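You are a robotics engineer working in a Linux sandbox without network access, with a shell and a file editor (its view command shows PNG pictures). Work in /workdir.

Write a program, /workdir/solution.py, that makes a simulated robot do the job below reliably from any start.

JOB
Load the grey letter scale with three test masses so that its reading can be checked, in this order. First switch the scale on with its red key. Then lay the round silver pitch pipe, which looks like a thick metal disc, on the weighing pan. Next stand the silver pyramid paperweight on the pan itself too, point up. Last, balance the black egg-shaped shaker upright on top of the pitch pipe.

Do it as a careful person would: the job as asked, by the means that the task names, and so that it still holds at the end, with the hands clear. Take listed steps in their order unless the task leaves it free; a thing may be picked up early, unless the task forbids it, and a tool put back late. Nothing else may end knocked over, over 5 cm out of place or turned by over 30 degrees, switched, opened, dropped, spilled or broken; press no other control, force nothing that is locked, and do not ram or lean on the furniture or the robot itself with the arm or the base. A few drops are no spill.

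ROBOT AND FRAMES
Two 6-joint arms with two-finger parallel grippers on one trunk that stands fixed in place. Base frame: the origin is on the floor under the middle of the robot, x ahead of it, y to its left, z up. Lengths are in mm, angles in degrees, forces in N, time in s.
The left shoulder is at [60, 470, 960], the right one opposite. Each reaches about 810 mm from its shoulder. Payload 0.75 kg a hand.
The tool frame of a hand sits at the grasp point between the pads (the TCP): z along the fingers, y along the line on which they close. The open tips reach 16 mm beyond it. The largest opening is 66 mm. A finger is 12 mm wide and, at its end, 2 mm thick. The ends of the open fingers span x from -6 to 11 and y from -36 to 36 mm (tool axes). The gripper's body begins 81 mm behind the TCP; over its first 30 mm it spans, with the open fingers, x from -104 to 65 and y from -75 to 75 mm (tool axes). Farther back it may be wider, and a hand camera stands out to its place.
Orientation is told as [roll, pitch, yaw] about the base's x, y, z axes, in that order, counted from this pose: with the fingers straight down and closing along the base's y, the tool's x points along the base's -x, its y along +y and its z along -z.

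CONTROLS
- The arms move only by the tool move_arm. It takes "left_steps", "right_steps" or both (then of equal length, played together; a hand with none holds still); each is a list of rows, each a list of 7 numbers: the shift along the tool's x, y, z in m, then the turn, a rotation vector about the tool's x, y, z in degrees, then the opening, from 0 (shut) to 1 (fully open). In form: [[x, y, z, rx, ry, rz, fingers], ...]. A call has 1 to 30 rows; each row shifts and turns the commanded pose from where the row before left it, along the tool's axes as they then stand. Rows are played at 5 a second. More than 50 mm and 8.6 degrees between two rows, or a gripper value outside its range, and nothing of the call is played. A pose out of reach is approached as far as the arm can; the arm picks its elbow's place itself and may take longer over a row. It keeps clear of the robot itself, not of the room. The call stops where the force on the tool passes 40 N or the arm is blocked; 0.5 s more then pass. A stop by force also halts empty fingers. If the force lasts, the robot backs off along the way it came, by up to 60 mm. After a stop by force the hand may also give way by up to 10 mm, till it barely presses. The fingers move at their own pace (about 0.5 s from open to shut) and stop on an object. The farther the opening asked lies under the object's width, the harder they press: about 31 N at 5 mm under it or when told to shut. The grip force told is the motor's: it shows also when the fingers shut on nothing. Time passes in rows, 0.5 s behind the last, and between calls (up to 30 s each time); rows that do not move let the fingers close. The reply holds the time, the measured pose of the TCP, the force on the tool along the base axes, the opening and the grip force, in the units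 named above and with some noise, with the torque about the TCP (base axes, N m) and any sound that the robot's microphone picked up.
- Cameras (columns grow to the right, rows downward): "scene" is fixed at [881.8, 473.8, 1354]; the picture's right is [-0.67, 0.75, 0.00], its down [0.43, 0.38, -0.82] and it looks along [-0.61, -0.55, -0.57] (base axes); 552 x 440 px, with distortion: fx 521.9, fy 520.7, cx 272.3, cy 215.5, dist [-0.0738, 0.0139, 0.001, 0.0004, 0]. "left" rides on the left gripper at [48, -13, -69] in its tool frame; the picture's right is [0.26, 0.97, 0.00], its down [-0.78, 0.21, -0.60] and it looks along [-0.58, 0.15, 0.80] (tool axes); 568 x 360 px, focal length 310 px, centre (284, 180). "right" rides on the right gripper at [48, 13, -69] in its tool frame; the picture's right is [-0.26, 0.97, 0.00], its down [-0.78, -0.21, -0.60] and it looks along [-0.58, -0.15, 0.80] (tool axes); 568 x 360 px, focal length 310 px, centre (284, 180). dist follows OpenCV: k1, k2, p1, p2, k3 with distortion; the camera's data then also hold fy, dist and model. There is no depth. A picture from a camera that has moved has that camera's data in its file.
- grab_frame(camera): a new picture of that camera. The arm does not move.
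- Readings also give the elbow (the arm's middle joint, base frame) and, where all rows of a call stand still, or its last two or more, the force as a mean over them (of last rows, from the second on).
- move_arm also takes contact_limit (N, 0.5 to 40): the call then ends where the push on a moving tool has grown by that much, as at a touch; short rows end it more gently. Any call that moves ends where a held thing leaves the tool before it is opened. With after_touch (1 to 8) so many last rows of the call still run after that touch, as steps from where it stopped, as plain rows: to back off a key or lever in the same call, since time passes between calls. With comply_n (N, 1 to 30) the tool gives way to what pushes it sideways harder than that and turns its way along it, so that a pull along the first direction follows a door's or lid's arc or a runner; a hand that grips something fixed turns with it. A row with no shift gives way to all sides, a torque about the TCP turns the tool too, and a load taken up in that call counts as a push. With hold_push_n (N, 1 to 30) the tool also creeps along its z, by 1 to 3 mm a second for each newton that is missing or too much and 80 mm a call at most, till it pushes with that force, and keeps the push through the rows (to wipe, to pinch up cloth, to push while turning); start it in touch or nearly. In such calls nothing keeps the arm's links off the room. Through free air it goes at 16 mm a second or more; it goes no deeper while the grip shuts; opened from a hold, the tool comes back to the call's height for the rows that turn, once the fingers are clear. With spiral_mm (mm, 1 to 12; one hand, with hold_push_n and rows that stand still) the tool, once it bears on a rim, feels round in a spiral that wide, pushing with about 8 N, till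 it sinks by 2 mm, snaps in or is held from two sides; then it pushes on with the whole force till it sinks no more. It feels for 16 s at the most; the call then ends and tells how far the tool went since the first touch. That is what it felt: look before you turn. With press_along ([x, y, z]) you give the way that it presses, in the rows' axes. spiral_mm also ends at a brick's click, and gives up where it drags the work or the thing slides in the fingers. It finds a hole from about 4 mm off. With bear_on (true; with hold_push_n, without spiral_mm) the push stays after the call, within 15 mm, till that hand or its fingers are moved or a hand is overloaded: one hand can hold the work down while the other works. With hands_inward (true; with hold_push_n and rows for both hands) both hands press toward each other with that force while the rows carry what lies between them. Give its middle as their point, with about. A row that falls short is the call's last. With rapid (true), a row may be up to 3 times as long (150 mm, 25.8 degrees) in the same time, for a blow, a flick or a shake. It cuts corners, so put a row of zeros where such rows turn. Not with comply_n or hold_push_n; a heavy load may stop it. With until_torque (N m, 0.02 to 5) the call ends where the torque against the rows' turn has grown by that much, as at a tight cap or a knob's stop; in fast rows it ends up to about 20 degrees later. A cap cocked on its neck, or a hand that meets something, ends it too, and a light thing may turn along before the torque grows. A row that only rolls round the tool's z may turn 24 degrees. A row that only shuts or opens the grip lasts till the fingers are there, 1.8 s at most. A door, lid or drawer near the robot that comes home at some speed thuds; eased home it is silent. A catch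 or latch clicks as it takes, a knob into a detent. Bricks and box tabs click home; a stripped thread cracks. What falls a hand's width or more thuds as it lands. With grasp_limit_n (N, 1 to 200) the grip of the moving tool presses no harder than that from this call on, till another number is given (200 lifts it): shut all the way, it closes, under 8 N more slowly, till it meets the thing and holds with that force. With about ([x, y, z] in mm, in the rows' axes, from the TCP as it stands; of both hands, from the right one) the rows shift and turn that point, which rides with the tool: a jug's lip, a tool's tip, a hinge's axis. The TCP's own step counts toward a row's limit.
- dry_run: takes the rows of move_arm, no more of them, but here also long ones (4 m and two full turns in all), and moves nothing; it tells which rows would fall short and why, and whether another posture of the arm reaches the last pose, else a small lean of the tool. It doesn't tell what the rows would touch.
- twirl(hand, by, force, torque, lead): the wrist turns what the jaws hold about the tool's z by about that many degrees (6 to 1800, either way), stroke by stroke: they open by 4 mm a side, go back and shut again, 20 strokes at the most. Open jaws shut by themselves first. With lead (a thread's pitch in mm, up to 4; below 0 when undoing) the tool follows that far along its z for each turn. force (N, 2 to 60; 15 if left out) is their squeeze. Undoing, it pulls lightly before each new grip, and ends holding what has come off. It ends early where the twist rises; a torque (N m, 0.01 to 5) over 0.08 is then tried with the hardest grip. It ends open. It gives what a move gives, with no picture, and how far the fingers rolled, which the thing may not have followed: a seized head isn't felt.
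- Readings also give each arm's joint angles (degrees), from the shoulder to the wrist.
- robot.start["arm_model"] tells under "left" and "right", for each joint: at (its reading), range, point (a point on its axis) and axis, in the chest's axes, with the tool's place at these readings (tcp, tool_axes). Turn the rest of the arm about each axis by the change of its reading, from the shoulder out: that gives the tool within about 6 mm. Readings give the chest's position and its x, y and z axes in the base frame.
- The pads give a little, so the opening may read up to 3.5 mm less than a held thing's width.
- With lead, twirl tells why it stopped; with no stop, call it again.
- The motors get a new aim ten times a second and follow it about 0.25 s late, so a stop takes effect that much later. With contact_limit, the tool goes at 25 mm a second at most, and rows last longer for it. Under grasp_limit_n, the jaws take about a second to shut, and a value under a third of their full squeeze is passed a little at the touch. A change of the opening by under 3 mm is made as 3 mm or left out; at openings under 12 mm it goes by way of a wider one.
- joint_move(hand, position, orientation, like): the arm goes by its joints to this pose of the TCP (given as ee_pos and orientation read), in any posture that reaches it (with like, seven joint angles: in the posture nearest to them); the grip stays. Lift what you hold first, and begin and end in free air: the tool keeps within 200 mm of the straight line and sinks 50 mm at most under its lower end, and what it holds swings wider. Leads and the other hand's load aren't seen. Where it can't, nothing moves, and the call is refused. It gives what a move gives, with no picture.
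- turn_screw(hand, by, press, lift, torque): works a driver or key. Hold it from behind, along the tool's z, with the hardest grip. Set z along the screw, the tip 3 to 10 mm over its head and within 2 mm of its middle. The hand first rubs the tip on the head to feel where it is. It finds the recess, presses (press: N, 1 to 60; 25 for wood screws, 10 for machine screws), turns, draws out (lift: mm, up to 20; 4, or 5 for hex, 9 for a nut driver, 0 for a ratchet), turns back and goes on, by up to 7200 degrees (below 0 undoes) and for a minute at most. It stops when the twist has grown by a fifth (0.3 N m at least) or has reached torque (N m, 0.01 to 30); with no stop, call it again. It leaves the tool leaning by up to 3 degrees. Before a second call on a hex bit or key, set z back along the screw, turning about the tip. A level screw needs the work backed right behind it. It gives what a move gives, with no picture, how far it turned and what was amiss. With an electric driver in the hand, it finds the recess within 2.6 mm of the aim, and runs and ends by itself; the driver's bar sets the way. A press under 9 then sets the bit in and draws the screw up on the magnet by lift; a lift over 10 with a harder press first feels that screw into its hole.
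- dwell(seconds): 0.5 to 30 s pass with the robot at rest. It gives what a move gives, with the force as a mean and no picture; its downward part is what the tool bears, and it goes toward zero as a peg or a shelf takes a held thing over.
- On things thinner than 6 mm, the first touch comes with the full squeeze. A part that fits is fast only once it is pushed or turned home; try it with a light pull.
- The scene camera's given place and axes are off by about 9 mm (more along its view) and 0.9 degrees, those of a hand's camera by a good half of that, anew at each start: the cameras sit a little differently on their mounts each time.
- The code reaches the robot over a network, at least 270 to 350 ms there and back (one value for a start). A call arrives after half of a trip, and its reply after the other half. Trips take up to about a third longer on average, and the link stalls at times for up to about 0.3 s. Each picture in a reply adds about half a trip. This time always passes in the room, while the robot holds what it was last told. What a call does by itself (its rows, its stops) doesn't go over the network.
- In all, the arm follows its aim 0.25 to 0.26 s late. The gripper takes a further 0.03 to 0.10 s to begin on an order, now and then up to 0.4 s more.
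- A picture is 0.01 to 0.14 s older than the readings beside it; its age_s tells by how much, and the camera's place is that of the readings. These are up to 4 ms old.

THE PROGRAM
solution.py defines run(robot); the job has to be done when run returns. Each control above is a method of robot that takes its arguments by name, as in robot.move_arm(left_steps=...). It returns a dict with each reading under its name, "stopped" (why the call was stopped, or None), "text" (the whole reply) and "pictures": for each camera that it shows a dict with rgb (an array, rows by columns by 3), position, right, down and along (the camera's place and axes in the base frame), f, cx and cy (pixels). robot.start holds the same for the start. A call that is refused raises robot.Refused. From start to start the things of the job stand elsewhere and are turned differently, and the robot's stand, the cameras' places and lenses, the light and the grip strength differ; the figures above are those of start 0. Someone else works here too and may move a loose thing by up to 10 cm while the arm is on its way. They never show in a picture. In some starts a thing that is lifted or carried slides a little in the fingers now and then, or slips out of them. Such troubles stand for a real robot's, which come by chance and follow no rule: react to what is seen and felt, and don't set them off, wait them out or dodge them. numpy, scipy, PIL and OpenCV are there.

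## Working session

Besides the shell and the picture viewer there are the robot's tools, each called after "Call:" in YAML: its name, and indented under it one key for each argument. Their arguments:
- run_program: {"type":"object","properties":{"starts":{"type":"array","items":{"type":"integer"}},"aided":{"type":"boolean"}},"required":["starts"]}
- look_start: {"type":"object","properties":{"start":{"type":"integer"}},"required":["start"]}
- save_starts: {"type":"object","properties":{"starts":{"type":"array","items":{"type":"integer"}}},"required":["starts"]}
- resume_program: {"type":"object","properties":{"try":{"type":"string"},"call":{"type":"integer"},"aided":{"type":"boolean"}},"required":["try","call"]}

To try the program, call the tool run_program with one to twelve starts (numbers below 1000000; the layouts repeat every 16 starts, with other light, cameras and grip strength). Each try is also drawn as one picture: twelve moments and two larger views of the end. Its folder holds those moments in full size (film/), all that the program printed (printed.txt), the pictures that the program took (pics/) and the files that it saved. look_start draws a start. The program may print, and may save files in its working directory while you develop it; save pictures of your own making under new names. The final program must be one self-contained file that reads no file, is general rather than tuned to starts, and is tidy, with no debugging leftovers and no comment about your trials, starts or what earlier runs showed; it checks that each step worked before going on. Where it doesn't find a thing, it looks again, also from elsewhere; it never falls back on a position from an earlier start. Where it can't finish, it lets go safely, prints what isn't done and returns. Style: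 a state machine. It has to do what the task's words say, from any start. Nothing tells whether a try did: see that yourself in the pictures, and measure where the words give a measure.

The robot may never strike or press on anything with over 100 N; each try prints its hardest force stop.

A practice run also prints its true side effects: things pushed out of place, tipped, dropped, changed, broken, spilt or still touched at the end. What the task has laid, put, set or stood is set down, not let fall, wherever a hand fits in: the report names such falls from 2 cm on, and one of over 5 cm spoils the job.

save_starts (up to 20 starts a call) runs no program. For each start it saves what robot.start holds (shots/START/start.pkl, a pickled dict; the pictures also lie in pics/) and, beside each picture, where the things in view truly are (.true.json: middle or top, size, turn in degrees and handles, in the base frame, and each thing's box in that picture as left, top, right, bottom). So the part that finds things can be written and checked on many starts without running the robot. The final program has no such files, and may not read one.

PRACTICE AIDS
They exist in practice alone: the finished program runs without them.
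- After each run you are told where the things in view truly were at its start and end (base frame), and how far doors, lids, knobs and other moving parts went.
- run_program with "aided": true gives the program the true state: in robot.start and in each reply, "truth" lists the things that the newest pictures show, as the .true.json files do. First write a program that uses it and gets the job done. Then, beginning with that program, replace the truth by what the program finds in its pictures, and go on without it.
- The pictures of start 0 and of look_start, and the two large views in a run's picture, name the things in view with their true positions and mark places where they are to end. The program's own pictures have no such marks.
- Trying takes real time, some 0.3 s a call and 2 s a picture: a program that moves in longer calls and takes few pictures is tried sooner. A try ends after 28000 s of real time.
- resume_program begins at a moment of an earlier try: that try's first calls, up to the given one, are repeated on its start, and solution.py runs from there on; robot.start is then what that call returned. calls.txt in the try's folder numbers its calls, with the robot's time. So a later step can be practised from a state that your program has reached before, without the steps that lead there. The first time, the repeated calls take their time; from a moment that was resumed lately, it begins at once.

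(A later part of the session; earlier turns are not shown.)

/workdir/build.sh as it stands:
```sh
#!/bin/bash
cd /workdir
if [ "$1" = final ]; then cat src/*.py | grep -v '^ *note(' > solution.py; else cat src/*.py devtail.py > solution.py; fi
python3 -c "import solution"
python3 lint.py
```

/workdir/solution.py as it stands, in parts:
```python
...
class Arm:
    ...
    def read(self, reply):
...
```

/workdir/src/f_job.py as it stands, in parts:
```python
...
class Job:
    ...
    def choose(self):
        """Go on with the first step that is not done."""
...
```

```bash
cd /workdir && sed -n 860,1260p solution.py
```

```text
    def safe_height(self):
        tops = [pose[2, 3] + shape.height for shape, pose in self.without(SCALE).items()]
        return max(tops + [self.desk + PAPERWEIGHT.height]) + 45

    def over_pan(self, points, margin):
        own = apply(inverse(self.scale), points)
        return (np.abs(own[..., :2]) <= SCALE.half_pan - margin).all(-1)

    def ground_under(self, shape, foot):
        """The point on the desk, the pan or the pipe that a mass would come down on."""
        if shape is SHAKER and PIPE in self.places:
            top = apply(self.places[PIPE], PIPE.height * UP)
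            if length((foot - top) * FLAT) < PIPE.radius:
                return np.r_[foot[:2], top[2]]
        return np.r_[foot[:2], self.scale[2, 3] if self.over_pan(foot, 0) else self.desk]

    def bears(self, shape, foot):
        """Whether a foot is down on level ground."""
        level = self.over_pan(foot, 15) or distance_from(SCALE, self.scale, foot[None])[0] > 25
        return level and foot[2] < self.ground_under(shape, foot)[2] + 6

    def in_place(self, shape):
        """Whether a mass stands upright where the job wants it."""
        if shape not in self.places or has_fallen(self.places[shape]):
            return False
        foot = self.places[shape][:3, 3]
        if shape is SHAKER:
            return (self.in_place(PIPE)
                    and length(foot - apply(self.places[PIPE], PIPE.height * UP)) < 10)
        return abs(foot[2] - self.scale[2, 3]) < 8 and self.over_pan(foot, shape.radius)

    def pipe_covered(self):
        return (PIPE in self.places and SHAKER in self.places
                and apart(self.places[PIPE], self.places[SHAKER]) < 50)

    def search(self, shape, view, around, radius):
        """The best match for a mass near a point: on the desk, on the pan or on the pipe."""
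        lookalike = self.places.get({PIPE: PAPERWEIGHT, PAPERWEIGHT: PIPE}.get(shape))

        def near(points, point, distance):
            return length((points - point) * FLAT) < distance

        def vacant(points):
            return 1 if lookalike is None else ~near(points, lookalike[:3, 3], 40)

        def may_rest(points, axis):  # metal things tip only over the scale's edge
            gap = distance_from(SCALE, self.scale, points + 5 * UP)
            if shape is SHAKER or axis[2] == 1:
                return gap > 15
            if axis[2] < 0:
                return (gap > 10) & (gap < 170)
            beyond = distance_from(SCALE, self.scale, points + 5 * UP + unit(axis * FLAT))
            propped = (abs(gap - 20) < 12) & (beyond - gap > 0.8)
            return propped & (unit(view.eye - points) @ axis > 0.2)

        def on_desk(points, axis):
            weights = may_rest(points, axis) * near(points, self.shoulder, 830) * vacant(points)
            refuted = np.any([near(points, point, 20) for point in self.empty[shape]], 0)
            wood = ramp(view.wood_around(points), 0.05, 0.25) if weights.any() else 0
            return weights * (1 - 0.2 * refuted) * (0.8 + 0.2 * wood)

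        def on_pan(points, axis):  # metal shows faintly on the pan, but nothing else lies there
            weight = 1.0 if shape is SHAKER else 1.2 * (axis[2] == 1)
            return self.over_pan(points, 8) * vacant(points) * weight

        levels = [(self.desk, on_desk), (self.scale[2, 3], on_pan)]
        if shape is SHAKER and PIPE in self.places:
            top = apply(self.places[PIPE], PIPE.height * UP)
            levels.append((top[2], lambda points, axis: 1.1 * near(points, top, 28)))

        def scan(stances, within):
            return better(*(view.find_mass(shape, stances, np.r_[around[:2], z], within, plausible)
                            for z, plausible in levels))

        found = scan(shape.stances, radius)
        if shape in self.unsteady and found.score < 0.8:
            fallen = scan(shape.fallen, radius + 30)
            if 0.85 * fallen.score > found.score:  # with so many poses to try, a match comes easier
                return fallen
        return found

    def look_for(self, shape, view):
        """Whether a picture shows a mass at its last place or near it; follows it if so."""
        last = self.places[shape]
        found = self.search(shape, view, last[:3, 3], 15)
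        if has_fallen(last) and found.score < self.SURE:
            found = better(found, view.refine(shape, last, LYING, 5))
        if found.score < self.SURE:
            other = self.search(shape, view, last[:3, 3], 140)
            if other.score >= max(self.SURE, found.score + 0.15):
                found = other
        if found.score < (self.LIKELY if found.pose[:3, 2] @ last[:3, 2] > 0.9 else self.SURE):
            return False
        if view.pixels_per_mm(last[:3, 3]) > 1.3 or has_moved(found.pose, last, 30):
            self.places[shape] = found.pose  # from afar, one rim of a disc passes for the other
        return True

    def follow_scale(self, view, least=20):
        """Whether a picture shows that the scale was moved; follows it and its load if so."""
        found = view.locate_scale([self.scale[2, 3]], leeway(5, 5, 0, 0, 0, 3), self.scale)
        shift = found.pose @ inverse(self.scale)
        corners = apply(self.scale, SCALE.pan)
        if found.score < self.SURE or length(apply(shift, corners) - corners).max() < least:
            return False
        for shape in [SCALE] + [mass for mass in MASSES if self.in_place(mass)]:
            self.places[shape] = shift @ self.places[shape]
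        return True

    def observe(self, view, but=None):
        """Look for all that ought to be in a picture."""
        self.follow_scale(view)
        for shape, pose in self.without(SCALE, but, PIPE if self.pipe_covered() else None).items():
            if view.share_in_sight(shape.edges(pose, view.eye).points) > 0.7:
                self.look_for(shape, view)


# ---------------------------------------------------------------------------- planning

Grasp = namedtuple("Grasp", "cost yaw tilt roll", defaults=[0])
HOVER = 13.0  # how high a mass is carried over what it has to clear


def hand_balls(mount):
    """The open hand and its camera as balls (x, y, z, radius) in the tool frame."""
    finger = [(4, 35, 12, 5), (-2, 38, 0, 5), (9, 38, 0, 5), (-8, 43, -20, 9), (10, 43, -20, 9),
              (-15, 50, -45, 13), (12, 50, -45, 13), (-20, 57, -70, 16), (12, 57, -70, 16)]
    body = [(x, y, -97, 16) for x in (-25, 0, 25) for y in (12, 36, 60)]
    body += [(-88, 10, -97, 16), (-58, 10, -97, 16), (8, 15, -130, 22), (8, 10, -170, 22)]
    half = np.array(finger + body, float)
    return np.vstack([half, half * (1, -1, 1, 1), np.r_[mount[:3, 3], 18]])


def mass_balls(shape):
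    levels = np.arange(4, shape.height, 14)
    radii = np.interp(levels, shape.profile[:, 1], shape.profile[:, 0])
    middles = np.vstack([ring(r - 4, z, 12) for r, z in zip(radii, levels)])
    return np.c_[middles, np.full(len(middles), 4)]


def sole(shape, place):
    """The point under the foot of a mass that is level with its lowest part."""
    return np.r_[place[:2, 3], apply(place, mass_balls(shape)[:, :3])[:, 2].min() - 4]


def crowding(room):
    """The cost of passing something this closely."""
    return 0.1 * np.maximum(18 - room, 0) ** 2 + 4 * np.maximum(6 - room, 0) ** 2


def stretching(spare):
    """The cost of so little spare reach: in a straight arm, friction passes for a great force."""
    return 0.02 * np.maximum(45 - spare, 0) ** 2 + 0.5 * np.maximum(32 - spare, 0) ** 2


def crowding_of(balls, poses, obstacles):
    """The cost of having these balls at each of the poses."""
    points = np.vstack([apply(pose, balls[:, :3]) for pose in poses])
    rooms = [distance_from(shape, pose, points).reshape(len(poses), -1) - balls[:, 3]
             for shape, pose in obstacles.items()]
    return sum((crowding(room.min(1)) for room in rooms), np.zeros(len(poses)))


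def grasp_pose(shape, place, yaw, tilt, roll=0):
    """The hand round the waist of a mass; roll turns it about the mass's axis."""
    slant = 0 if has_fallen(place) else np.radians(tilt)
    depth = (shape.bite - 5 * abs(np.sin(slant))) / np.cos(slant)
    axes = turn(roll * place[:3, 2]) @ hand_axes(yaw, tilt)
    return frame(axes, apply(place, shape.waist * UP) - axes @ (TIPS - depth * UP))


def drawn_back(pose, rise):
    """The pose drawn back along its fingers till it is higher by rise."""
    return shifted(pose, pose[:3, 2] * rise / pose[2, 2])


def standing_off(pose):
    """A pose clear of what is between the fingers at this one, with that in the camera's view."""
    return shifted(drawn_back(pose, 85), 25 * unit(pose[:3, 0] * FLAT))


class Planner:
    """Chooses grasps, places on the pan and ways, by reach and by room round the hand."""
    TILTS = range(0, 52, 3)

    def __init__(self, arm, world):
        self.arm, self.world = arm, world
        self.hand = hand_balls(arm.told_mount)

    def pose_cost(self, pose, rise, obstacles):
        spare = self.arm.spare_reach(shifted(pose, rise * UP))
        twist = wrap(heading(-pose[:3, 0]) - heading(pose[:3, 3] - self.arm.shoulder))
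        heel = apply(pose, (-104, 0, -81))[2] - self.world.desk
        if spare < 11 or abs(twist) > 125 or lean(pose) < 127 or heel < 8:
            return np.inf
        poses = [drawn_back(pose, back) for back in (0, 25, 50, 80)]
        bends = self.arm.wrist_bend(pose), self.arm.wrist_bend(poses[-1])
        return (stretching(spare) + 0.08 * abs(twist)
                + 0.1 * max(25 - bends[0], 0) ** 2 + 2 * max(16 - min(bends), 0) ** 2
                + crowding_of(self.hand, poses, obstacles).max())

    def grasps(self, shape, place, rise, obstacles, step=15):
        """All grasps of a mass at a place that are within reach."""
        outward = heading(place[:3, 3] - self.arm.shoulder)
        grasps = [Grasp(self.pose_cost(grasp_pose(shape, place, yaw, tilt), rise, obstacles)
                        + 0.5 * tilt, yaw, tilt)
                  for tilt in self.TILTS for yaw in outward + np.arange(-90, 91, step)]
        return [grasp for grasp in grasps if grasp.cost < np.inf]

    def obstacles(self, shape, foot):
        """What the hand has to keep clear of where a mass stands on a point."""
        return self.world.without(shape, SCALE if self.world.over_pan(foot, 0) else None)

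    def transfers(self, shape, goal):
        """The grasps whose tilt serves both to pick a mass up and to set it on a goal."""
        place = self.world.places[shape]
        if has_fallen(place):
            return self.rightings(shape, goal)
        picks = self.grasps(shape, place, max(goal[2] - place[2, 3], 0) + HOVER,
                            self.obstacles(shape, place[:3, 3]), step=5)
        at_goal = self.grasps(shape, standing(goal), HOVER, self.obstacles(shape, goal))
        least = {grasp.tilt: grasp.cost for grasp in sorted(at_goal, reverse=True)}

        def off_flats(yaw):
            return abs(wrap(yaw - heading(place[:3, 0]) - 15, 30)) * (shape is PAPERWEIGHT)

        return [pick._replace(cost=pick.cost + least[pick.tilt] + off_flats(pick.yaw))
                for pick in picks if pick.tilt in least]

    def rightings(self, shape, goal):
        """The grasps across a fallen mass from which the hand can tilt it up onto a goal."""
        place, grasps = self.world.places[shape], []
        obstacles = self.obstacles(shape, place[:3, 3])
        yaws = heading(place[:3, 2]) + np.array([0, 180])
        for yaw, tilt, roll in grid(yaws, range(-51, 70, 6), range(-48, 49, 12)):
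            pose = grasp_pose(shape, place, yaw, tilt, roll)
            lowest = apply(pose, TIPS + grid([0], (-36, 36), [0]))[:, 2].min()
            cost = self.pose_cost(pose, SCALE.height + HOVER, obstacles)
            if cost < np.inf and lowest > self.world.desk + 2:
                cost += self.landing(shape, inverse(pose) @ place, goal, yaw)[0]
                grasps.append(Grasp(cost + 0.3 * abs(tilt) + abs(roll), yaw, tilt, roll))
        return [grasp for grasp in grasps if grasp.cost < np.inf]

    def pan_spots(self, pipe_stays):
        """Spots on the pan, in the scale's frame, for the pipe and the paperweight."""
        world = self.world
        spots = grid((-42, 42), (-22, 0, 22), [0])
        pipe_spots = spots
        if pipe_stays:
            pipe_spots = [apply(inverse(world.scale), world.places[PIPE][:3, 3]) * FLAT]
            spots = np.vstack([spots, grid((-50, 50), (-30, 0, 30), [0])])

        def cost(pair):
            pipe, weight = (standing(apply(world.scale, spot)) for spot in pair)
            total = (crowding(apart(pipe, weight) - 66)
                     + crowding(SCALE.half_pan - np.abs(pair[1][:2]) - 30).sum())
            for shape, goal, obstacles in ((PIPE, pipe, {}), (PAPERWEIGHT, weight, {PIPE: pipe}),
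                                           (SHAKER, shifted(pipe, PIPE.height * UP),
                                            {PAPERWEIGHT: weight})):
                grasps = self.grasps(shape, goal, HOVER, obstacles)
                total += min(grasps).cost if grasps else np.inf
                total += 0.15 * apart(world.places.get(shape, goal), goal)
            return total

        best = min(((a, b) for a in pipe_spots for b in spots if a[0] * b[0] <= 0), key=cost)
        return dict(zip((PIPE, PAPERWEIGHT), best))

    def landing(self, shape, held, goal, yaw_now):
        """The cost and the hand's pose that have a held mass as upright as can be on a goal.

        A fallen mass that cannot be righted at one go is laid on the desk so that it can be next.
        """
        own, obstacles = inverse(held), self.obstacles(shape, goal)
        level = standing((0, 0, 0), 90 - heading(own[:3, 1])) @ own
        outward, last = heading(goal - self.arm.shoulder), self.world.places[shape]
        slants = [0, 2, 4, 7, 10, 14, 18, -4, -10, -18]
        if has_fallen(last):
            steep = [25, 35, 42, 48] + [lean(last)] * bool(goal[2] == self.world.desk)
            slants += steep + [-slant for slant in steep]
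        options = [(np.inf, None)]
        for slant in slants:
            place = frame(turn((0, -slant, 0)))
            place = shifted(place, -sole(shape, place))
            for change in range(-170, 171, 10):
                twist = wrap(yaw_now - outward) + change
                if abs(twist) <= 105 and lean(place @ level) >= 127:
                    pose = standing(goal, outward + twist) @ place @ level
                    pointing = abs(wrap(twist + 180 * (slant > 0)))
                    cost = (self.pose_cost(pose, HOVER, obstacles) + 0.03 * abs(change)
                            + 4 * abs(slant) + 2 * abs(pointing - 110) * (abs(slant) > 50))
                    options.append((cost, pose))
        return min(options, key=lambda option: option[0])

    def way(self, shape, held, end):
        """Short stages that carry a mass, low and round what stands about, to above an end pose."""
        world, start = self.world, self.arm.pose
        balls = mass_balls(shape)
        balls[:, :3] = apply(held, balls[:, :3])
        first, last = (sole(shape, pose @ held)[2] for pose in (start, end))
        if apart(start @ held, end @ held) < 12 and length(start[:3, 0] - end[:3, 0]) < 0.4:
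            return [shifted(end, HOVER * UP)]
        level = max(world.scale[2, 3] + HOVER, min(first + HOVER, world.scale[2, 3] + 30))
        if shape is SHAKER and apart(start @ held, end @ held) < 30:  # it has room to turn
            level = max(first, last) + HOVER
        start, high_end = shifted(start, (level - first) * UP), shifted(end, HOVER * UP)
        keys = apply(world.scale, SCALE.key + (14, 0, 0))
        known = [*apply(world.scale, rectangle(-85, 85, -120, 68, 0)),
                 *(pose[:3, 3] for pose in world.places.values())]
        desk = cv2.convexHull(np.float32(known)[:, :2].copy())

        def stages(corners, spacing):
            poses = [start]
            for a, b in zip(corners, corners[1:]):
                count = int(length(b[:3, 3] - a[:3, 3]) / spacing) + 1
                poses += [between(a, b, (i + 1) / count) for i in range(count)]
            return [shifted(pose, max(high_end[2, 3] - pose[2, 3], 0) * UP
                            * ramp(apart(pose, end), 125, 100)) for pose in poses]

        def cost(corners):
            poses = stages(corners, 12)
            spare = min(self.arm.spare_reach(pose) for pose in poses)
            feet = np.array([apply(pose, held[:3, 3]) for pose in poses])
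            inside = min(cv2.pointPolygonTest(desk, tuple(foot[:2]), True) for foot in feet)
            tight = crowding_of(np.vstack([self.hand, balls]), poses, world.without(SCALE, shape))
            return (0.15 * length(np.diff(feet, axis=0) * (1, 1, 3)).sum() + stretching(spare)
                    + 3 * tight.max() + 2 * tight.mean() + 0.02 * min(inside, 0) ** 2
                    + 0.4 * max(55 - length((feet - keys) * FLAT).min(), 0))

        low_end = shifted(end, (level - last) * UP)
        aside = np.cross(UP, unit((end[:3, 3] - start[:3, 3]) * FLAT))
        ways = [[start, low_end]]
        ways += [[start, shifted(between(start, low_end, share), aside * offset), low_end]
                 for share in (0.1, 0.3, 0.5, 0.7, 0.9) for offset in range(-120, 121, 15)]
        ways += [[start, shifted(start, rise * UP), shifted(low_end, rise * UP), low_end]
                 for rise in (25, 50, 85)]
        way = stages(min(ways, key=cost), 40)
        return way + [high_end] * bool(way[-1][2, 3] > high_end[2, 3] + 3)


# ---------------------------------------------------------------------------- the job

class Job:
    """The state machine.  Each state is a method that returns the next state.

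    make_room -> find_scale -> calibrate -> survey -> choose, which leads on to
        switch_on                                           while the display is blank,
        [seek ->] approach -> take -> carry -> set_down     for the first mass not yet in place,
        final_check -> finish                               when all is done.
    A state that raises Trouble leads to recover, which frees the hand and goes back to choose.
    """
    PATIENCE = 24  # setbacks before the job is given up
    CALIBRATION_LOOKS = ((330, -20, 0), (300, 0, 20), (260, -20, -20), (220, 0, -10),
                         (220, -15, 15))  # distance, tilt, roll

    def __init__(self, robot):
        self.robot = robot
        self.arms = [Arm(robot, side) for side in ("left", "right")]
        self.world = self.planner = None
        self.scene_pose = camera_pose(robot.start["pictures"]["scene"])
        self.overviews = []
        self.switched_on = self.checked = False
        self.placed = set()  # the masses that were set down and then seen in their place
        self.spots = {}  # where on the pan the pipe and the paperweight are to go
        self.released = {}  # where each mass last left the hand
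        self.mass = self.grasp = None
        self.held = self.grip_gap = None  # the mass's pose in the tool frame, and the opening
        self.retreats = 0  # setbacks with the mass in hand; it is put back at the first
        self.blocked = []  # masses with the yaw at which the fingers met something
        self.setbacks = 0

    @property
    def loaded(self):
        return {shape for shape in self.placed if self.world.in_place(shape)}

    def run(self):
        state = self.make_room
        while state:
            try:
                state = state()
            except (Trouble, self.robot.Refused) as trouble:
                print(f"Setback: {trouble}")
                self.setbacks += 6 if isinstance(trouble, DeadEnd) else 1
                state = self.recover if self.setbacks <= self.PATIENCE + 10 else None
        self.report()

    # ---- states

    def make_room(self):
        """Draw both hands back, out of the scene camera's way."""
        for self.arm in self.arms:
            self.arm.anchor()
            self.park()
        return self.find_scale

    def find_scale(self):
        """Find the scale roughly, and choose the arm that is nearer to it."""
        heights = self.arm.shoulder[2] + np.arange(-300, 0, 8.0)
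        for view in self.views_of_the_room():
            found = view.locate_scale(heights, leeway(20, 20, 20, 2, 2, 5))
            if found.score >= World.SURE:
                scale = standing(found.pose[:3, 3], heading(found.pose[:3, 0]))
```

```bash
cd /workdir && sed -n 1260,1660p solution.py; cat lint.py; grep -n "note(" src/*.py
```

```text
                scale = standing(found.pose[:3, 3], heading(found.pose[:3, 0]))
                display = apply(scale, SCALE.display.mean(0))
                self.arm = min(self.arms, key=lambda arm: length(display - arm.shoulder))
                self.world = World(scale, self.arm.shoulder)
                return self.calibrate
        raise DeadEnd("the letter scale is nowhere to be seen")

    def calibrate(self):
        """Look at the scale from several sides, to learn where it and the hand truly are."""
        arm, world = self.arm, self.world
        pictures, sights, misfit = [], [], np.inf
        for distance, tilt, roll in self.CALIBRATION_LOOKS:
            arm.settle(arm.looking_at(apply(world.scale, (0, -45, 0)), distance,
                                      world.safe_height() + 15, tilt, roll), within=20)
            pictures.append(arm.picture())
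            arm.mount = calibrate_mount(pictures, arm.told_mount, arm.gap)
            view = arm.view(pictures[-1])
            found = view.locate_scale(world.scale[2, 3] + np.arange(-60, 61, 6.0),
                                      leeway(20, 20, 20, 5, 5, 5), world.scale)
            if found.score > 0.8:
                sights.append((view, arm.joints, view.marks(SCALE.edges(found.pose, view.eye), 2)))
                guess = standing(found.pose[:3, 3], heading(found.pose[:3, 0]))
                world.places[SCALE], misfit = arm.fit_offsets(sights, guess)
        if len(sights) < 3 or misfit > 0.5:
            raise Trouble("the hand's views of the scale do not agree")
        self.planner, self.overviews = Planner(arm, world), [view for view, _, _ in sights[:3]]
        return self.survey

    def survey(self):
        """Set the scene camera's pose right by the scale, and find the masses in all views."""
        world = self.world
        self.park()
        view = self.scene_view()
        found = view.locate_scale(world.scale[2, 3] + np.arange(-48, 49, 12.0),
                                  leeway(20, 20, 20, 0.5, 0.5, 5))
        if found.score >= World.SURE and apart(found.pose, world.scale) < 45:
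            view.pose = self.scene_pose = world.scale @ inverse(found.pose) @ self.scene_pose
        finds = {shape: better(*(world.search(shape, each, world.scale[:3, 3], 400)
                                 for each in [view] + self.overviews)) for shape in MASSES}
        for shape in sorted(MASSES, key=lambda shape: -finds[shape].score):
            score, pose = finds[shape]
            if score >= World.LIKELY and all(apart(pose, other) > 40 for other in
                                             world.without(SCALE, shape).values()):
                world.places[shape] = pose
        return self.choose

    def choose(self):
        """Go on with the first step that is not done."""
        self.mass = None
        if not self.switched_on:
            return self.switch_on
        for self.mass in MASSES:
            if self.mass not in self.world.places:
                return self.seek
        for self.mass in MASSES:
            if self.mass not in self.loaded:
                if self.mass is not SHAKER:
                    self.spots = self.planner.pan_spots(PIPE in self.loaded)
                elif not self.world.pipe_covered():
                    self.inspect(PIPE)
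                return self.approach
        return self.final_check

    def switch_on(self):
        """Press the red key with the shut fingers, unless the display shows a reading."""
        arm, world = self.arm, self.world
        if not self.display_lit():
            key = apply(world.scale, SCALE.key)
            axes = hand_axes(heading(key - arm.shoulder), 0)
            over = arm.within_reach(frame(axes, key + 15 * UP - axes @ TIPS), 35)
            arm.opening = 0.0
            self.travel(over, within=2.5)
            if world.follow_scale(arm.view(), least=6):
                raise Trouble("the letter scale was moved")
            arm.move(shifted(over, -12 * UP), speed=30)
            arm.press(key[2])
            arm.move(shifted(over, 15 * UP), speed=60)
            self.rise()
            arm.grip(1.0)
            if not self.display_lit():
                raise Trouble("the display stayed blank")
        self.switched_on = True
        return self.choose

    def seek(self):
        """Look for a mass round the point where it left the hand, and failing that all over."""
        areas = [(apply(self.world.scale, (0, -60, 0)), 400)]
        if self.mass in self.released:
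            areas.insert(0, (self.released[self.mass], 140))
        for middle, radius in areas:
            found = self.best_find(middle, radius)
            if found.score >= World.LIKELY:
                self.world.places[self.mass] = found.pose
                if found.score < World.SURE:
                    self.setbacks += 2
                    self.inspect(self.mass)
                return self.choose
        raise DeadEnd(f"the {self.mass.name} is nowhere to be seen")

    def approach(self):
        """Bring the hand over the mass, and see that all is still where it was."""
        shape, world = self.mass, self.world
        self.retreats = 0
        direct = bool(self.planner.transfers(shape, self.goal()))
        if not direct:
            self.inspect(shape)
        place = world.places[shape]
        self.retreats = int(has_fallen(place) and (shape is SHAKER or not direct))
        self.grasp = self.best_grasp(turning_cost=0.01)
        self.travel(self.arm.within_reach(standing_off(self.grasp_pose())))
        world.observe(self.scene_view(), but=shape)
        view = self.arm.view()
        world.observe(view, but=shape)
        self.insist_on(shape, view)
        if has_moved(world.places[shape], place, 15):
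            raise Trouble(f"the {shape.name} is not where it was")
        self.grasp = self.best_grasp(turning_cost=0.4)
        if abs(wrap(self.grasp.yaw - self.arm.yaw)) > 20:
            self.travel(self.arm.within_reach(standing_off(self.grasp_pose())))
        return self.take

    def take(self):
        """Go down round the mass with a look at each stage, and grip it."""
        arm, shape, world = self.arm, self.mass, self.world
        for rise in [shape.height + 4] * (shape is not PIPE) + [26] * 3:
            place = world.places[shape]
            arm.settle(drawn_back(self.grasp_pose(), rise), speed=80, within=5)
            self.insist_on(shape, arm.view())
            if has_moved(world.places[shape], place, 8):
                raise Trouble(f"the {shape.name} is not where it was")
            aside = abs(apply(inverse(self.grasp_pose()), arm.tips)[1])
            if rise == 26 and aside < 1.2:
                break
        if aside > 4:
            self.blocked.append((shape, self.grasp.yaw))
            raise Trouble(f"the hand did not get in line with the {shape.name}")
        pose = self.grasp_pose()
        tips = apply(pose, TIPS)
        world.unsteady.add(shape)
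        self.placed.discard(shape)
        arm.move(drawn_back(pose, 6), pose, speed=30)
        arm.lower(tips[2], -2 if shape is SHAKER or has_fallen(world.places[shape]) else 8)
        if arm.tips[2] > tips[2] + 5:
            self.blocked.append((shape, self.grasp.yaw))
            raise Trouble(f"the fingers did not get down beside the {shape.name}")
        arm.grip(0.0)
        found = arm.view().refine(shape, world.places[shape], STANDING, 4)
        if abs(arm.gap + 1.5 - 2 * shape.profile[:, 0].max()) > 4:
            raise Trouble(f"the fingers did not close on the {shape.name}")
        if found.score >= World.LIKELY:
            world.places[shape] = found.pose
        self.held, self.grip_gap = inverse(arm.pose) @ world.places[shape], arm.gap
        return self.carry

    def carry(self):
        """Carry the mass stage by stage, and plan anew whenever it has slid."""
        cost, end = self.planner.landing(self.mass, self.held, self.goal(), self.arm.yaw)
        if cost == np.inf:
            raise Trouble(f"the place for the {self.mass.name} is out of reach")
        for stage in self.planner.way(self.mass, self.held, end):
            self.arm.settle(stage, speed=60, within=5)
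            if self.has_slid():
                return self.carry
        return self.set_down

    def set_down(self):
        """Lower the mass till it is borne, let go, and see whether it stands in its place."""
        arm, shape, world = self.arm, self.mass, self.world
        goal = self.goal()
        for view in (self.scene_view(), arm.view()):
            view.hide(view.project(apply(arm.pose @ self.held, mass_balls(shape)[:, :3])), 8)
            world.observe(view, but=shape)
        if length(self.goal() - goal) > 6:
            return self.carry
        end = shifted(arm.pose, goal - sole(shape, arm.pose @ self.held))
        arm.move(shifted(end, 6 * UP), end, speed=25)
        if not arm.lower(apply(end, TIPS)[2], 30 if self.retreats else 11):
            raise Trouble(f"nothing bore the {shape.name} where it was to stand")
        if shape is not SHAKER and not self.retreats and not has_fallen(arm.pose @ self.held):
            world.unsteady.discard(shape)
        self.let_go()
        if self.retreats:
            raise Trouble(f"the {shape.name} was put back for a new grip")
        if not world.in_place(shape):
            raise Trouble(f"the {shape.name} does not stand in its place")
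        self.placed.add(shape)
        return self.choose

    def final_check(self):
        """See once more that the display is lit and that the load stands."""
        world = self.world
        self.switched_on = self.display_lit()
        self.inspect(PAPERWEIGHT)
        self.inspect(SHAKER)
        self.checked = self.switched_on and all(map(world.in_place, MASSES))
        if not self.checked:
            raise Trouble("the last look showed the job undone")
        return self.finish

    def recover(self):
        """Put down what the hand holds and get it clear; then try again or give up."""
        arm, world = self.arm, self.world
        if self.held is not None:
            self.retreats += 1
            self.follow_opening()
            foot = apply(arm.pose, self.held[:3, 3])
            if arm.gap > 5 and self.retreats <= 3 and not world.bears(self.mass, foot):
                arm.anchor()
                if self.retreats == 1:
                    return self.carry
                world.places[self.mass] = standing(world.ground_under(self.mass, foot))
                return self.set_down
            self.let_go()
        elif self.planner and arm.pose[2, 3] < world.safe_height() - 45:
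            if self.grasp and not arm.anchored:
                self.blocked.append((self.mass, self.grasp.yaw))
            arm.move(arm.within_reach(drawn_back(arm.pose, 50)), speed=60)
        arm.grip(1.0)
        arm.anchor()
        if self.setbacks >= self.PATIENCE:
            return self.finish
        return self.choose if self.planner else self.make_room

    def finish(self):
        self.park()

    # ---- looking

    def scene_view(self):
        view = View(self.robot.grab_frame(camera="scene")["pictures"]["scene"], self.scene_pose)
        for arm in self.arms * bool(self.planner):
            view.hide_arm(arm)
        return view

    def views_of_the_room(self):
        """A view by the scene camera, then views by each hand from high up."""
        yield self.scene_view()
        for self.arm in self.arms:
            shoulder = self.arm.shoulder
            for bearing, reach in grid((20, 50, -10), (380, 560)):
                point = apply(standing(shoulder, -np.sign(shoulder[1]) * bearing), (reach, 0, -150))
                self.arm.settle(self.arm.looking_at(point, 350, shoulder[2] + 90, -20), within=20)
                view = self.arm.view()
                self.park()
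                yield view

    def views_of_the_desk(self, middle, radius):
        """A view by the scene camera, then views by the hand that cover an area."""
        self.park()
        yield self.scene_view()
        for point in middle + np.r_[[(0, 0, 0)], ring(radius / 2, 0, round(radius / 50))]:
            outward = (point - self.arm.shoulder) * FLAT
            if length(outward) < 860:  # the camera sees far more beyond a point than short of it
                point -= min(60, length(outward) - 220) * unit(outward)
                self.travel(self.arm.looking_at(point, 300, self.world.safe_height() + 60, -20))
                yield self.arm.view()

    def best_find(self, middle, radius):
        """The best match for the mass in an area; a doubtful one counts only near its middle."""
        best = NOTHING
        for view in self.views_of_the_desk(middle, radius):
            found = self.world.search(self.mass, view, middle, radius)
            if found.score >= World.SURE:
                return found
            if apart(found.pose, standing(middle)) < 260:
                best = better(best, found)
        return best

    def display_lit(self):
        arm, world = self.arm, self.world
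        for roll in (0, 30, -30):
            point = apply(world.scale, SCALE.display.mean(0) + (10, 0, 0))
            self.travel(arm.looking_at(point, 200, world.safe_height(), -15, roll))
            view = arm.view()
            world.observe(view)
            found = view.refine(SCALE, world.scale, STANDING, 4)
            contrast = view.display_contrast(found.pose)
            if found.score >= World.LIKELY and contrast is not None:
                return contrast > 0.2
            world.follow_scale(self.scene_view())
        raise Trouble("the display cannot be seen")

    def insist_on(self, shape, view):
        """Forget the place of a mass that a close view does not show."""
        if not self.world.look_for(shape, view):
            self.world.empty[shape].append(self.world.places.pop(shape)[:3, 3])
            raise Trouble(f"the {shape.name} is not to be seen where it was")

    def inspect(self, shape):
        """Look at a mass from above."""
        foot = self.world.places[shape][:3, 3]
        self.travel(self.arm.looking_at(foot, 200, self.world.safe_height(), -15))
        self.insist_on(shape, self.arm.view())

    def follow_opening(self):
        """Whether the fingers have closed on a thinner part of the held mass; follows it if so."""
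        if not 5 < self.arm.gap < self.grip_gap - 1.5:
            return False
        radii, levels = self.mass.profile[:0:-1].T
        level = np.interp(self.arm.gap / 2 + 1.5, radii, levels)
        slide = max(level - apply(inverse(self.held), TIPS)[2], 0)
        self.held, self.grip_gap = self.held @ frame(origin=-slide * UP), self.arm.gap
        return True

    def has_slid(self):
        """Follow the held mass by the opening and by the camera; tells whether it has slid."""
        arm, shape = self.arm, self.mass
        if arm.gap <= 5:
            raise Trouble(f"the {shape.name} slipped out of the fingers")
        before = arm.pose @ self.held
        if self.follow_opening():
            if apart(before, self.world.places[shape]) < apart(before, standing(self.goal())):
                self.retreats = max(self.retreats, 1)
            return True
        view = arm.view()
        guess = view.best_of(shape, [before], grid([0], [0], np.arange(0, -14, -1.0)), 1.2).pose
        stayed = view.refine(shape, before, leeway(0, 0, 2, 0, 0, 0), 1.5)
        found = view.refine(shape, guess, leeway(0, 0, 2, 0, 0, 0), 1.5)
        if found.score < max(0.45, stayed.score - 0.02) or before[2, 3] - found.pose[2, 3] < 2.5:
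            return False
        self.held = inverse(arm.pose) @ found.pose
        return True

    # ---- moving

    def goal(self):
        """The point that the foot of the mass in hand is to stand on."""
        world, place = self.world, self.world.places[self.mass]
        if self.retreats:
            return world.ground_under(self.mass, apply(place, self.mass.waist * UP))
        if self.mass is SHAKER:
            return apply(world.places[PIPE], PIPE.height * UP)
        return apply(world.scale, self.spots[self.mass])

    def grasp_pose(self):
        return grasp_pose(self.mass, self.world.places[self.mass], *self.grasp[1:])

    def best_grasp(self, turning_cost):
        def cost(grasp):
            blocked = sum(shape is self.mass and abs(wrap(grasp.yaw - yaw)) < 30
                          for shape, yaw in self.blocked)
            return grasp.cost + turning_cost * abs(wrap(grasp.yaw - self.arm.yaw)) + 60 * blocked

        grasps = self.planner.transfers(self.mass, self.goal())
        if not grasps:
            raise DeadEnd(f"the {self.mass.name} is out of reach")
        return min(grasps, key=cost)

    def raised(self, pose):
        rise = max(self.world.safe_height() - pose[2, 3], 0)
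        return self.arm.within_reach(shifted(pose, rise * UP))

    def rise(self):
        self.arm.settle(self.raised(self.arm.pose), within=20)

    def travel(self, pose, within=8.0):
        """Take the empty hand up, over everything and down to a pose."""
        ends = [self.raised(self.arm.pose), self.raised(pose)]
        self.arm.settle(*ends * bool(apart(self.arm.pose, pose) > 10), pose, within=within)

    def park(self):
        arm = self.arm
        outward = unit((arm.home_pose[:3, 3] - arm.shoulder) * FLAT)
        rest = frame(hand_axes(heading(outward), 0), arm.shoulder + 250 * outward + 150 * UP)
        if length(rest[:3, 3] - arm.pose[:3, 3]) > 40:
            clear = self.raised(arm.pose) if self.planner else arm.pose
            arm.settle(arm.within_reach(shifted(clear, 30 * UP)), rest, within=30)

    def let_go(self):
        """Open the fingers, draw back and look at what they held."""
        arm = self.arm
        place = arm.pose @ self.held
        foot = self.released[self.mass] = self.world.ground_under(self.mass, place[:3, 3])
        self.world.places[self.mass] = standing(foot, heading(place[:3, 0]))
        self.held = None
        arm.grip(1.0)
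        pose = arm.pose
        arm.move(shifted(pose, 5 * UP), arm.within_reach(drawn_back(pose, 80), 12), speed=60)
        arm.settle(arm.within_reach(standing_off(pose)), within=10)
        self.insist_on(self.mass, arm.view())

    def report(self):
        steps = {"the letter scale is not switched on": self.switched_on,
                 "the pitch pipe is not on the pan": PIPE in self.loaded,
                 "the paperweight is not on the pan": PAPERWEIGHT in self.loaded,
                 "the shaker is not on the pitch pipe": SHAKER in self.loaded,
                 "the last look has not confirmed the load": self.checked}
        undone = [step for step, done in steps.items() if not done]
        print("Not done: " + "; ".join(undone) if undone else "The scale is on and loaded.")


def run(robot):
    Job(robot).run()
import ast,glob,builtins,numpy as np,cv2
from scipy.spatial.transform import Rotation
src=''.join(open(n).read() for n in sorted(glob.glob('src/*.py'))); t=ast.parse(src)
defs=set(dir(builtins))|{'note'}; attrs=set(); used=set(); own=set()
for n in ast.walk(t):
    if isinstance(n,(ast.FunctionDef,ast.ClassDef)): defs.add(n.name); attrs.add(n.name); own.add(n.name)
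    if isinstance(n,ast.Name):
        if isinstance(n.ctx,ast.Store): defs.add(n.id); attrs.add(n.id); own.add(n.id)
        else: used.add(n.id)
    if isinstance(n,ast.arg): defs.add(n.arg); own.add(n.arg)
    if isinstance(n,ast.alias): defs.add(n.asname or n.name)
    if isinstance(n,ast.Attribute):
        if isinstance(n.ctx,ast.Store): attrs.add(n.attr); own.add(n.attr)
        else: used.add(n.attr)
    if isinstance(n,ast.Call) and getattr(n.func,'id','')=='namedtuple': attrs|=set(n.args[1].value.split())
for o in (np,np.linalg,np.ndarray,cv2,Rotation,dict,list,set,str): attrs|=set(dir(o))
attrs|={'start','Refused','move_arm','joint_move','grab_frame','dry_run','_replace','__name__','dwell'}
for n in ast.walk(t):
    if isinstance(n,ast.Name) and n.id not in defs: print('name',n.id,n.lineno)
    if isinstance(n,ast.Attribute) and n.attr not in attrs: print('attr',n.attr,n.lineno)
print('unused',own-used-{'_','__init__'})
print('long',[i+1 for i,l in enumerate(src.split('\n')) if len(l)>100 and 'note(' not in l], 'lines',src.count('\n'))
src/d_arm.py:148:                note("STOP", reply["stopped"][:90])
src/d_arm.py:200:            note("sunk %.1f/%.1f/%.0f" % (self.tips[2] - level, held_back, self.push))
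src/d_arm.py:212:            note("key %.1f/%.0f" % (self.tips[2] - level, self.push))
src/e_plan.py:113:            note("fallen", found.score, fallen.score, lean(fallen.pose))
src/e_plan.py:124:        note("look", "S" if view.distortion.any() else "H", shape.name, found.score, (found.pose[:3, 3] - last[:3, 3]).round().astype(int))
src/e_plan.py:127:            note("else", other.score, other.pose[:3, 3] - last[:3, 3])
src/e_plan.py:143:        note("SCALE MOVED", found.score, length(apply(shift, corners) - corners).max())
src/f_job.py:40:            note("STATE", state.__name__)
src/f_job.py:83:            note("scale", found.score)
src/f_job.py:88:        note("calib", arm.offsets, misfit, arm.mount[:3, 3] - arm.told_mount[:3, 3])
src/f_job.py:107:            note(shape.name, score, pose[:3, 3])
src/f_job.py:143:            note("pressed", arm.tips - key)
src/f_job.py:199:            note("off", aside)
src/f_job.py:211:        note("down", arm.tips - tips)
src/f_job.py:217:        note("grip", arm.gap, found.score, found.pose[:3, 3] - world.places[shape][:3, 3])
src/f_job.py:249:        note("placed", arm.pose[:3, 3] - end[:3, 3])
src/f_job.py:334:            note("seek", found.score, found.pose[:3, 3])
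src/f_job.py:350:            note("display", found.score, contrast)
src/f_job.py:376:        note("BIG SLIDE", self.arm.gap, slide)
src/f_job.py:393:        note("hold", arm.gap, stayed.score, found.score, "%.1f" % (found.pose[2, 3] - before[2, 3]), apply(inverse(self.world.scale), before[:3, 3]).round().astype(int))
src/f_job.py:397:        note("SLID")
src/f_job.py:423:        note("grasp", self.mass.name, np.round(min(grasps, key=cost)).astype(int))
```

```bash
cd /workdir && python3 - <<'E'
p='src/f_job.py'
s=open(p).read()
old="""    A state that raises Trouble leads to recover, which frees the hand and goes back to choose.
"""
new="""    A state that raises Trouble leads to recover, which frees the hand and goes back to choose.
    A mass that has fallen over goes through the same states, with a grasp that stands it up.
"""
assert s.count(old)==1
open(p,'w').write(s.replace(old,new))
E
rm -rf tmp/src_v4; cp -r src tmp/src_v4; ./build.sh final; grep -n -i -E "open\(|pickle|truth|imwrite|trial|debug|start [0-9]" solution.py
```

```text
name trouble 1250
name trouble 1249
unused set()
long [] lines 1675
479:        trials = [np.zeros((1, 7))]  # score, place, direction of the mass's axis
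488:                    trials.append(np.c_[weights * scores, places, 0 * places + stance[:3, 2]])
489:        scores, places, axes = np.split(np.vstack(trials), (1, 4), axis=1)
```

```bash
cd /workdir && sed -i 's/\btrials\b/matches/g' src/c_view.py && ./build.sh final && grep -n "matches" solution.py
```

```text
name trouble 1250
name trouble 1249
unused set()
long [] lines 1675
479:        matches = [np.zeros((1, 7))]  # score, place, direction of the mass's axis
488:                    matches.append(np.c_[weights * scores, places, 0 * places + stance[:3, 2]])
489:        scores, places, axes = np.split(np.vstack(matches), (1, 4), axis=1)
```

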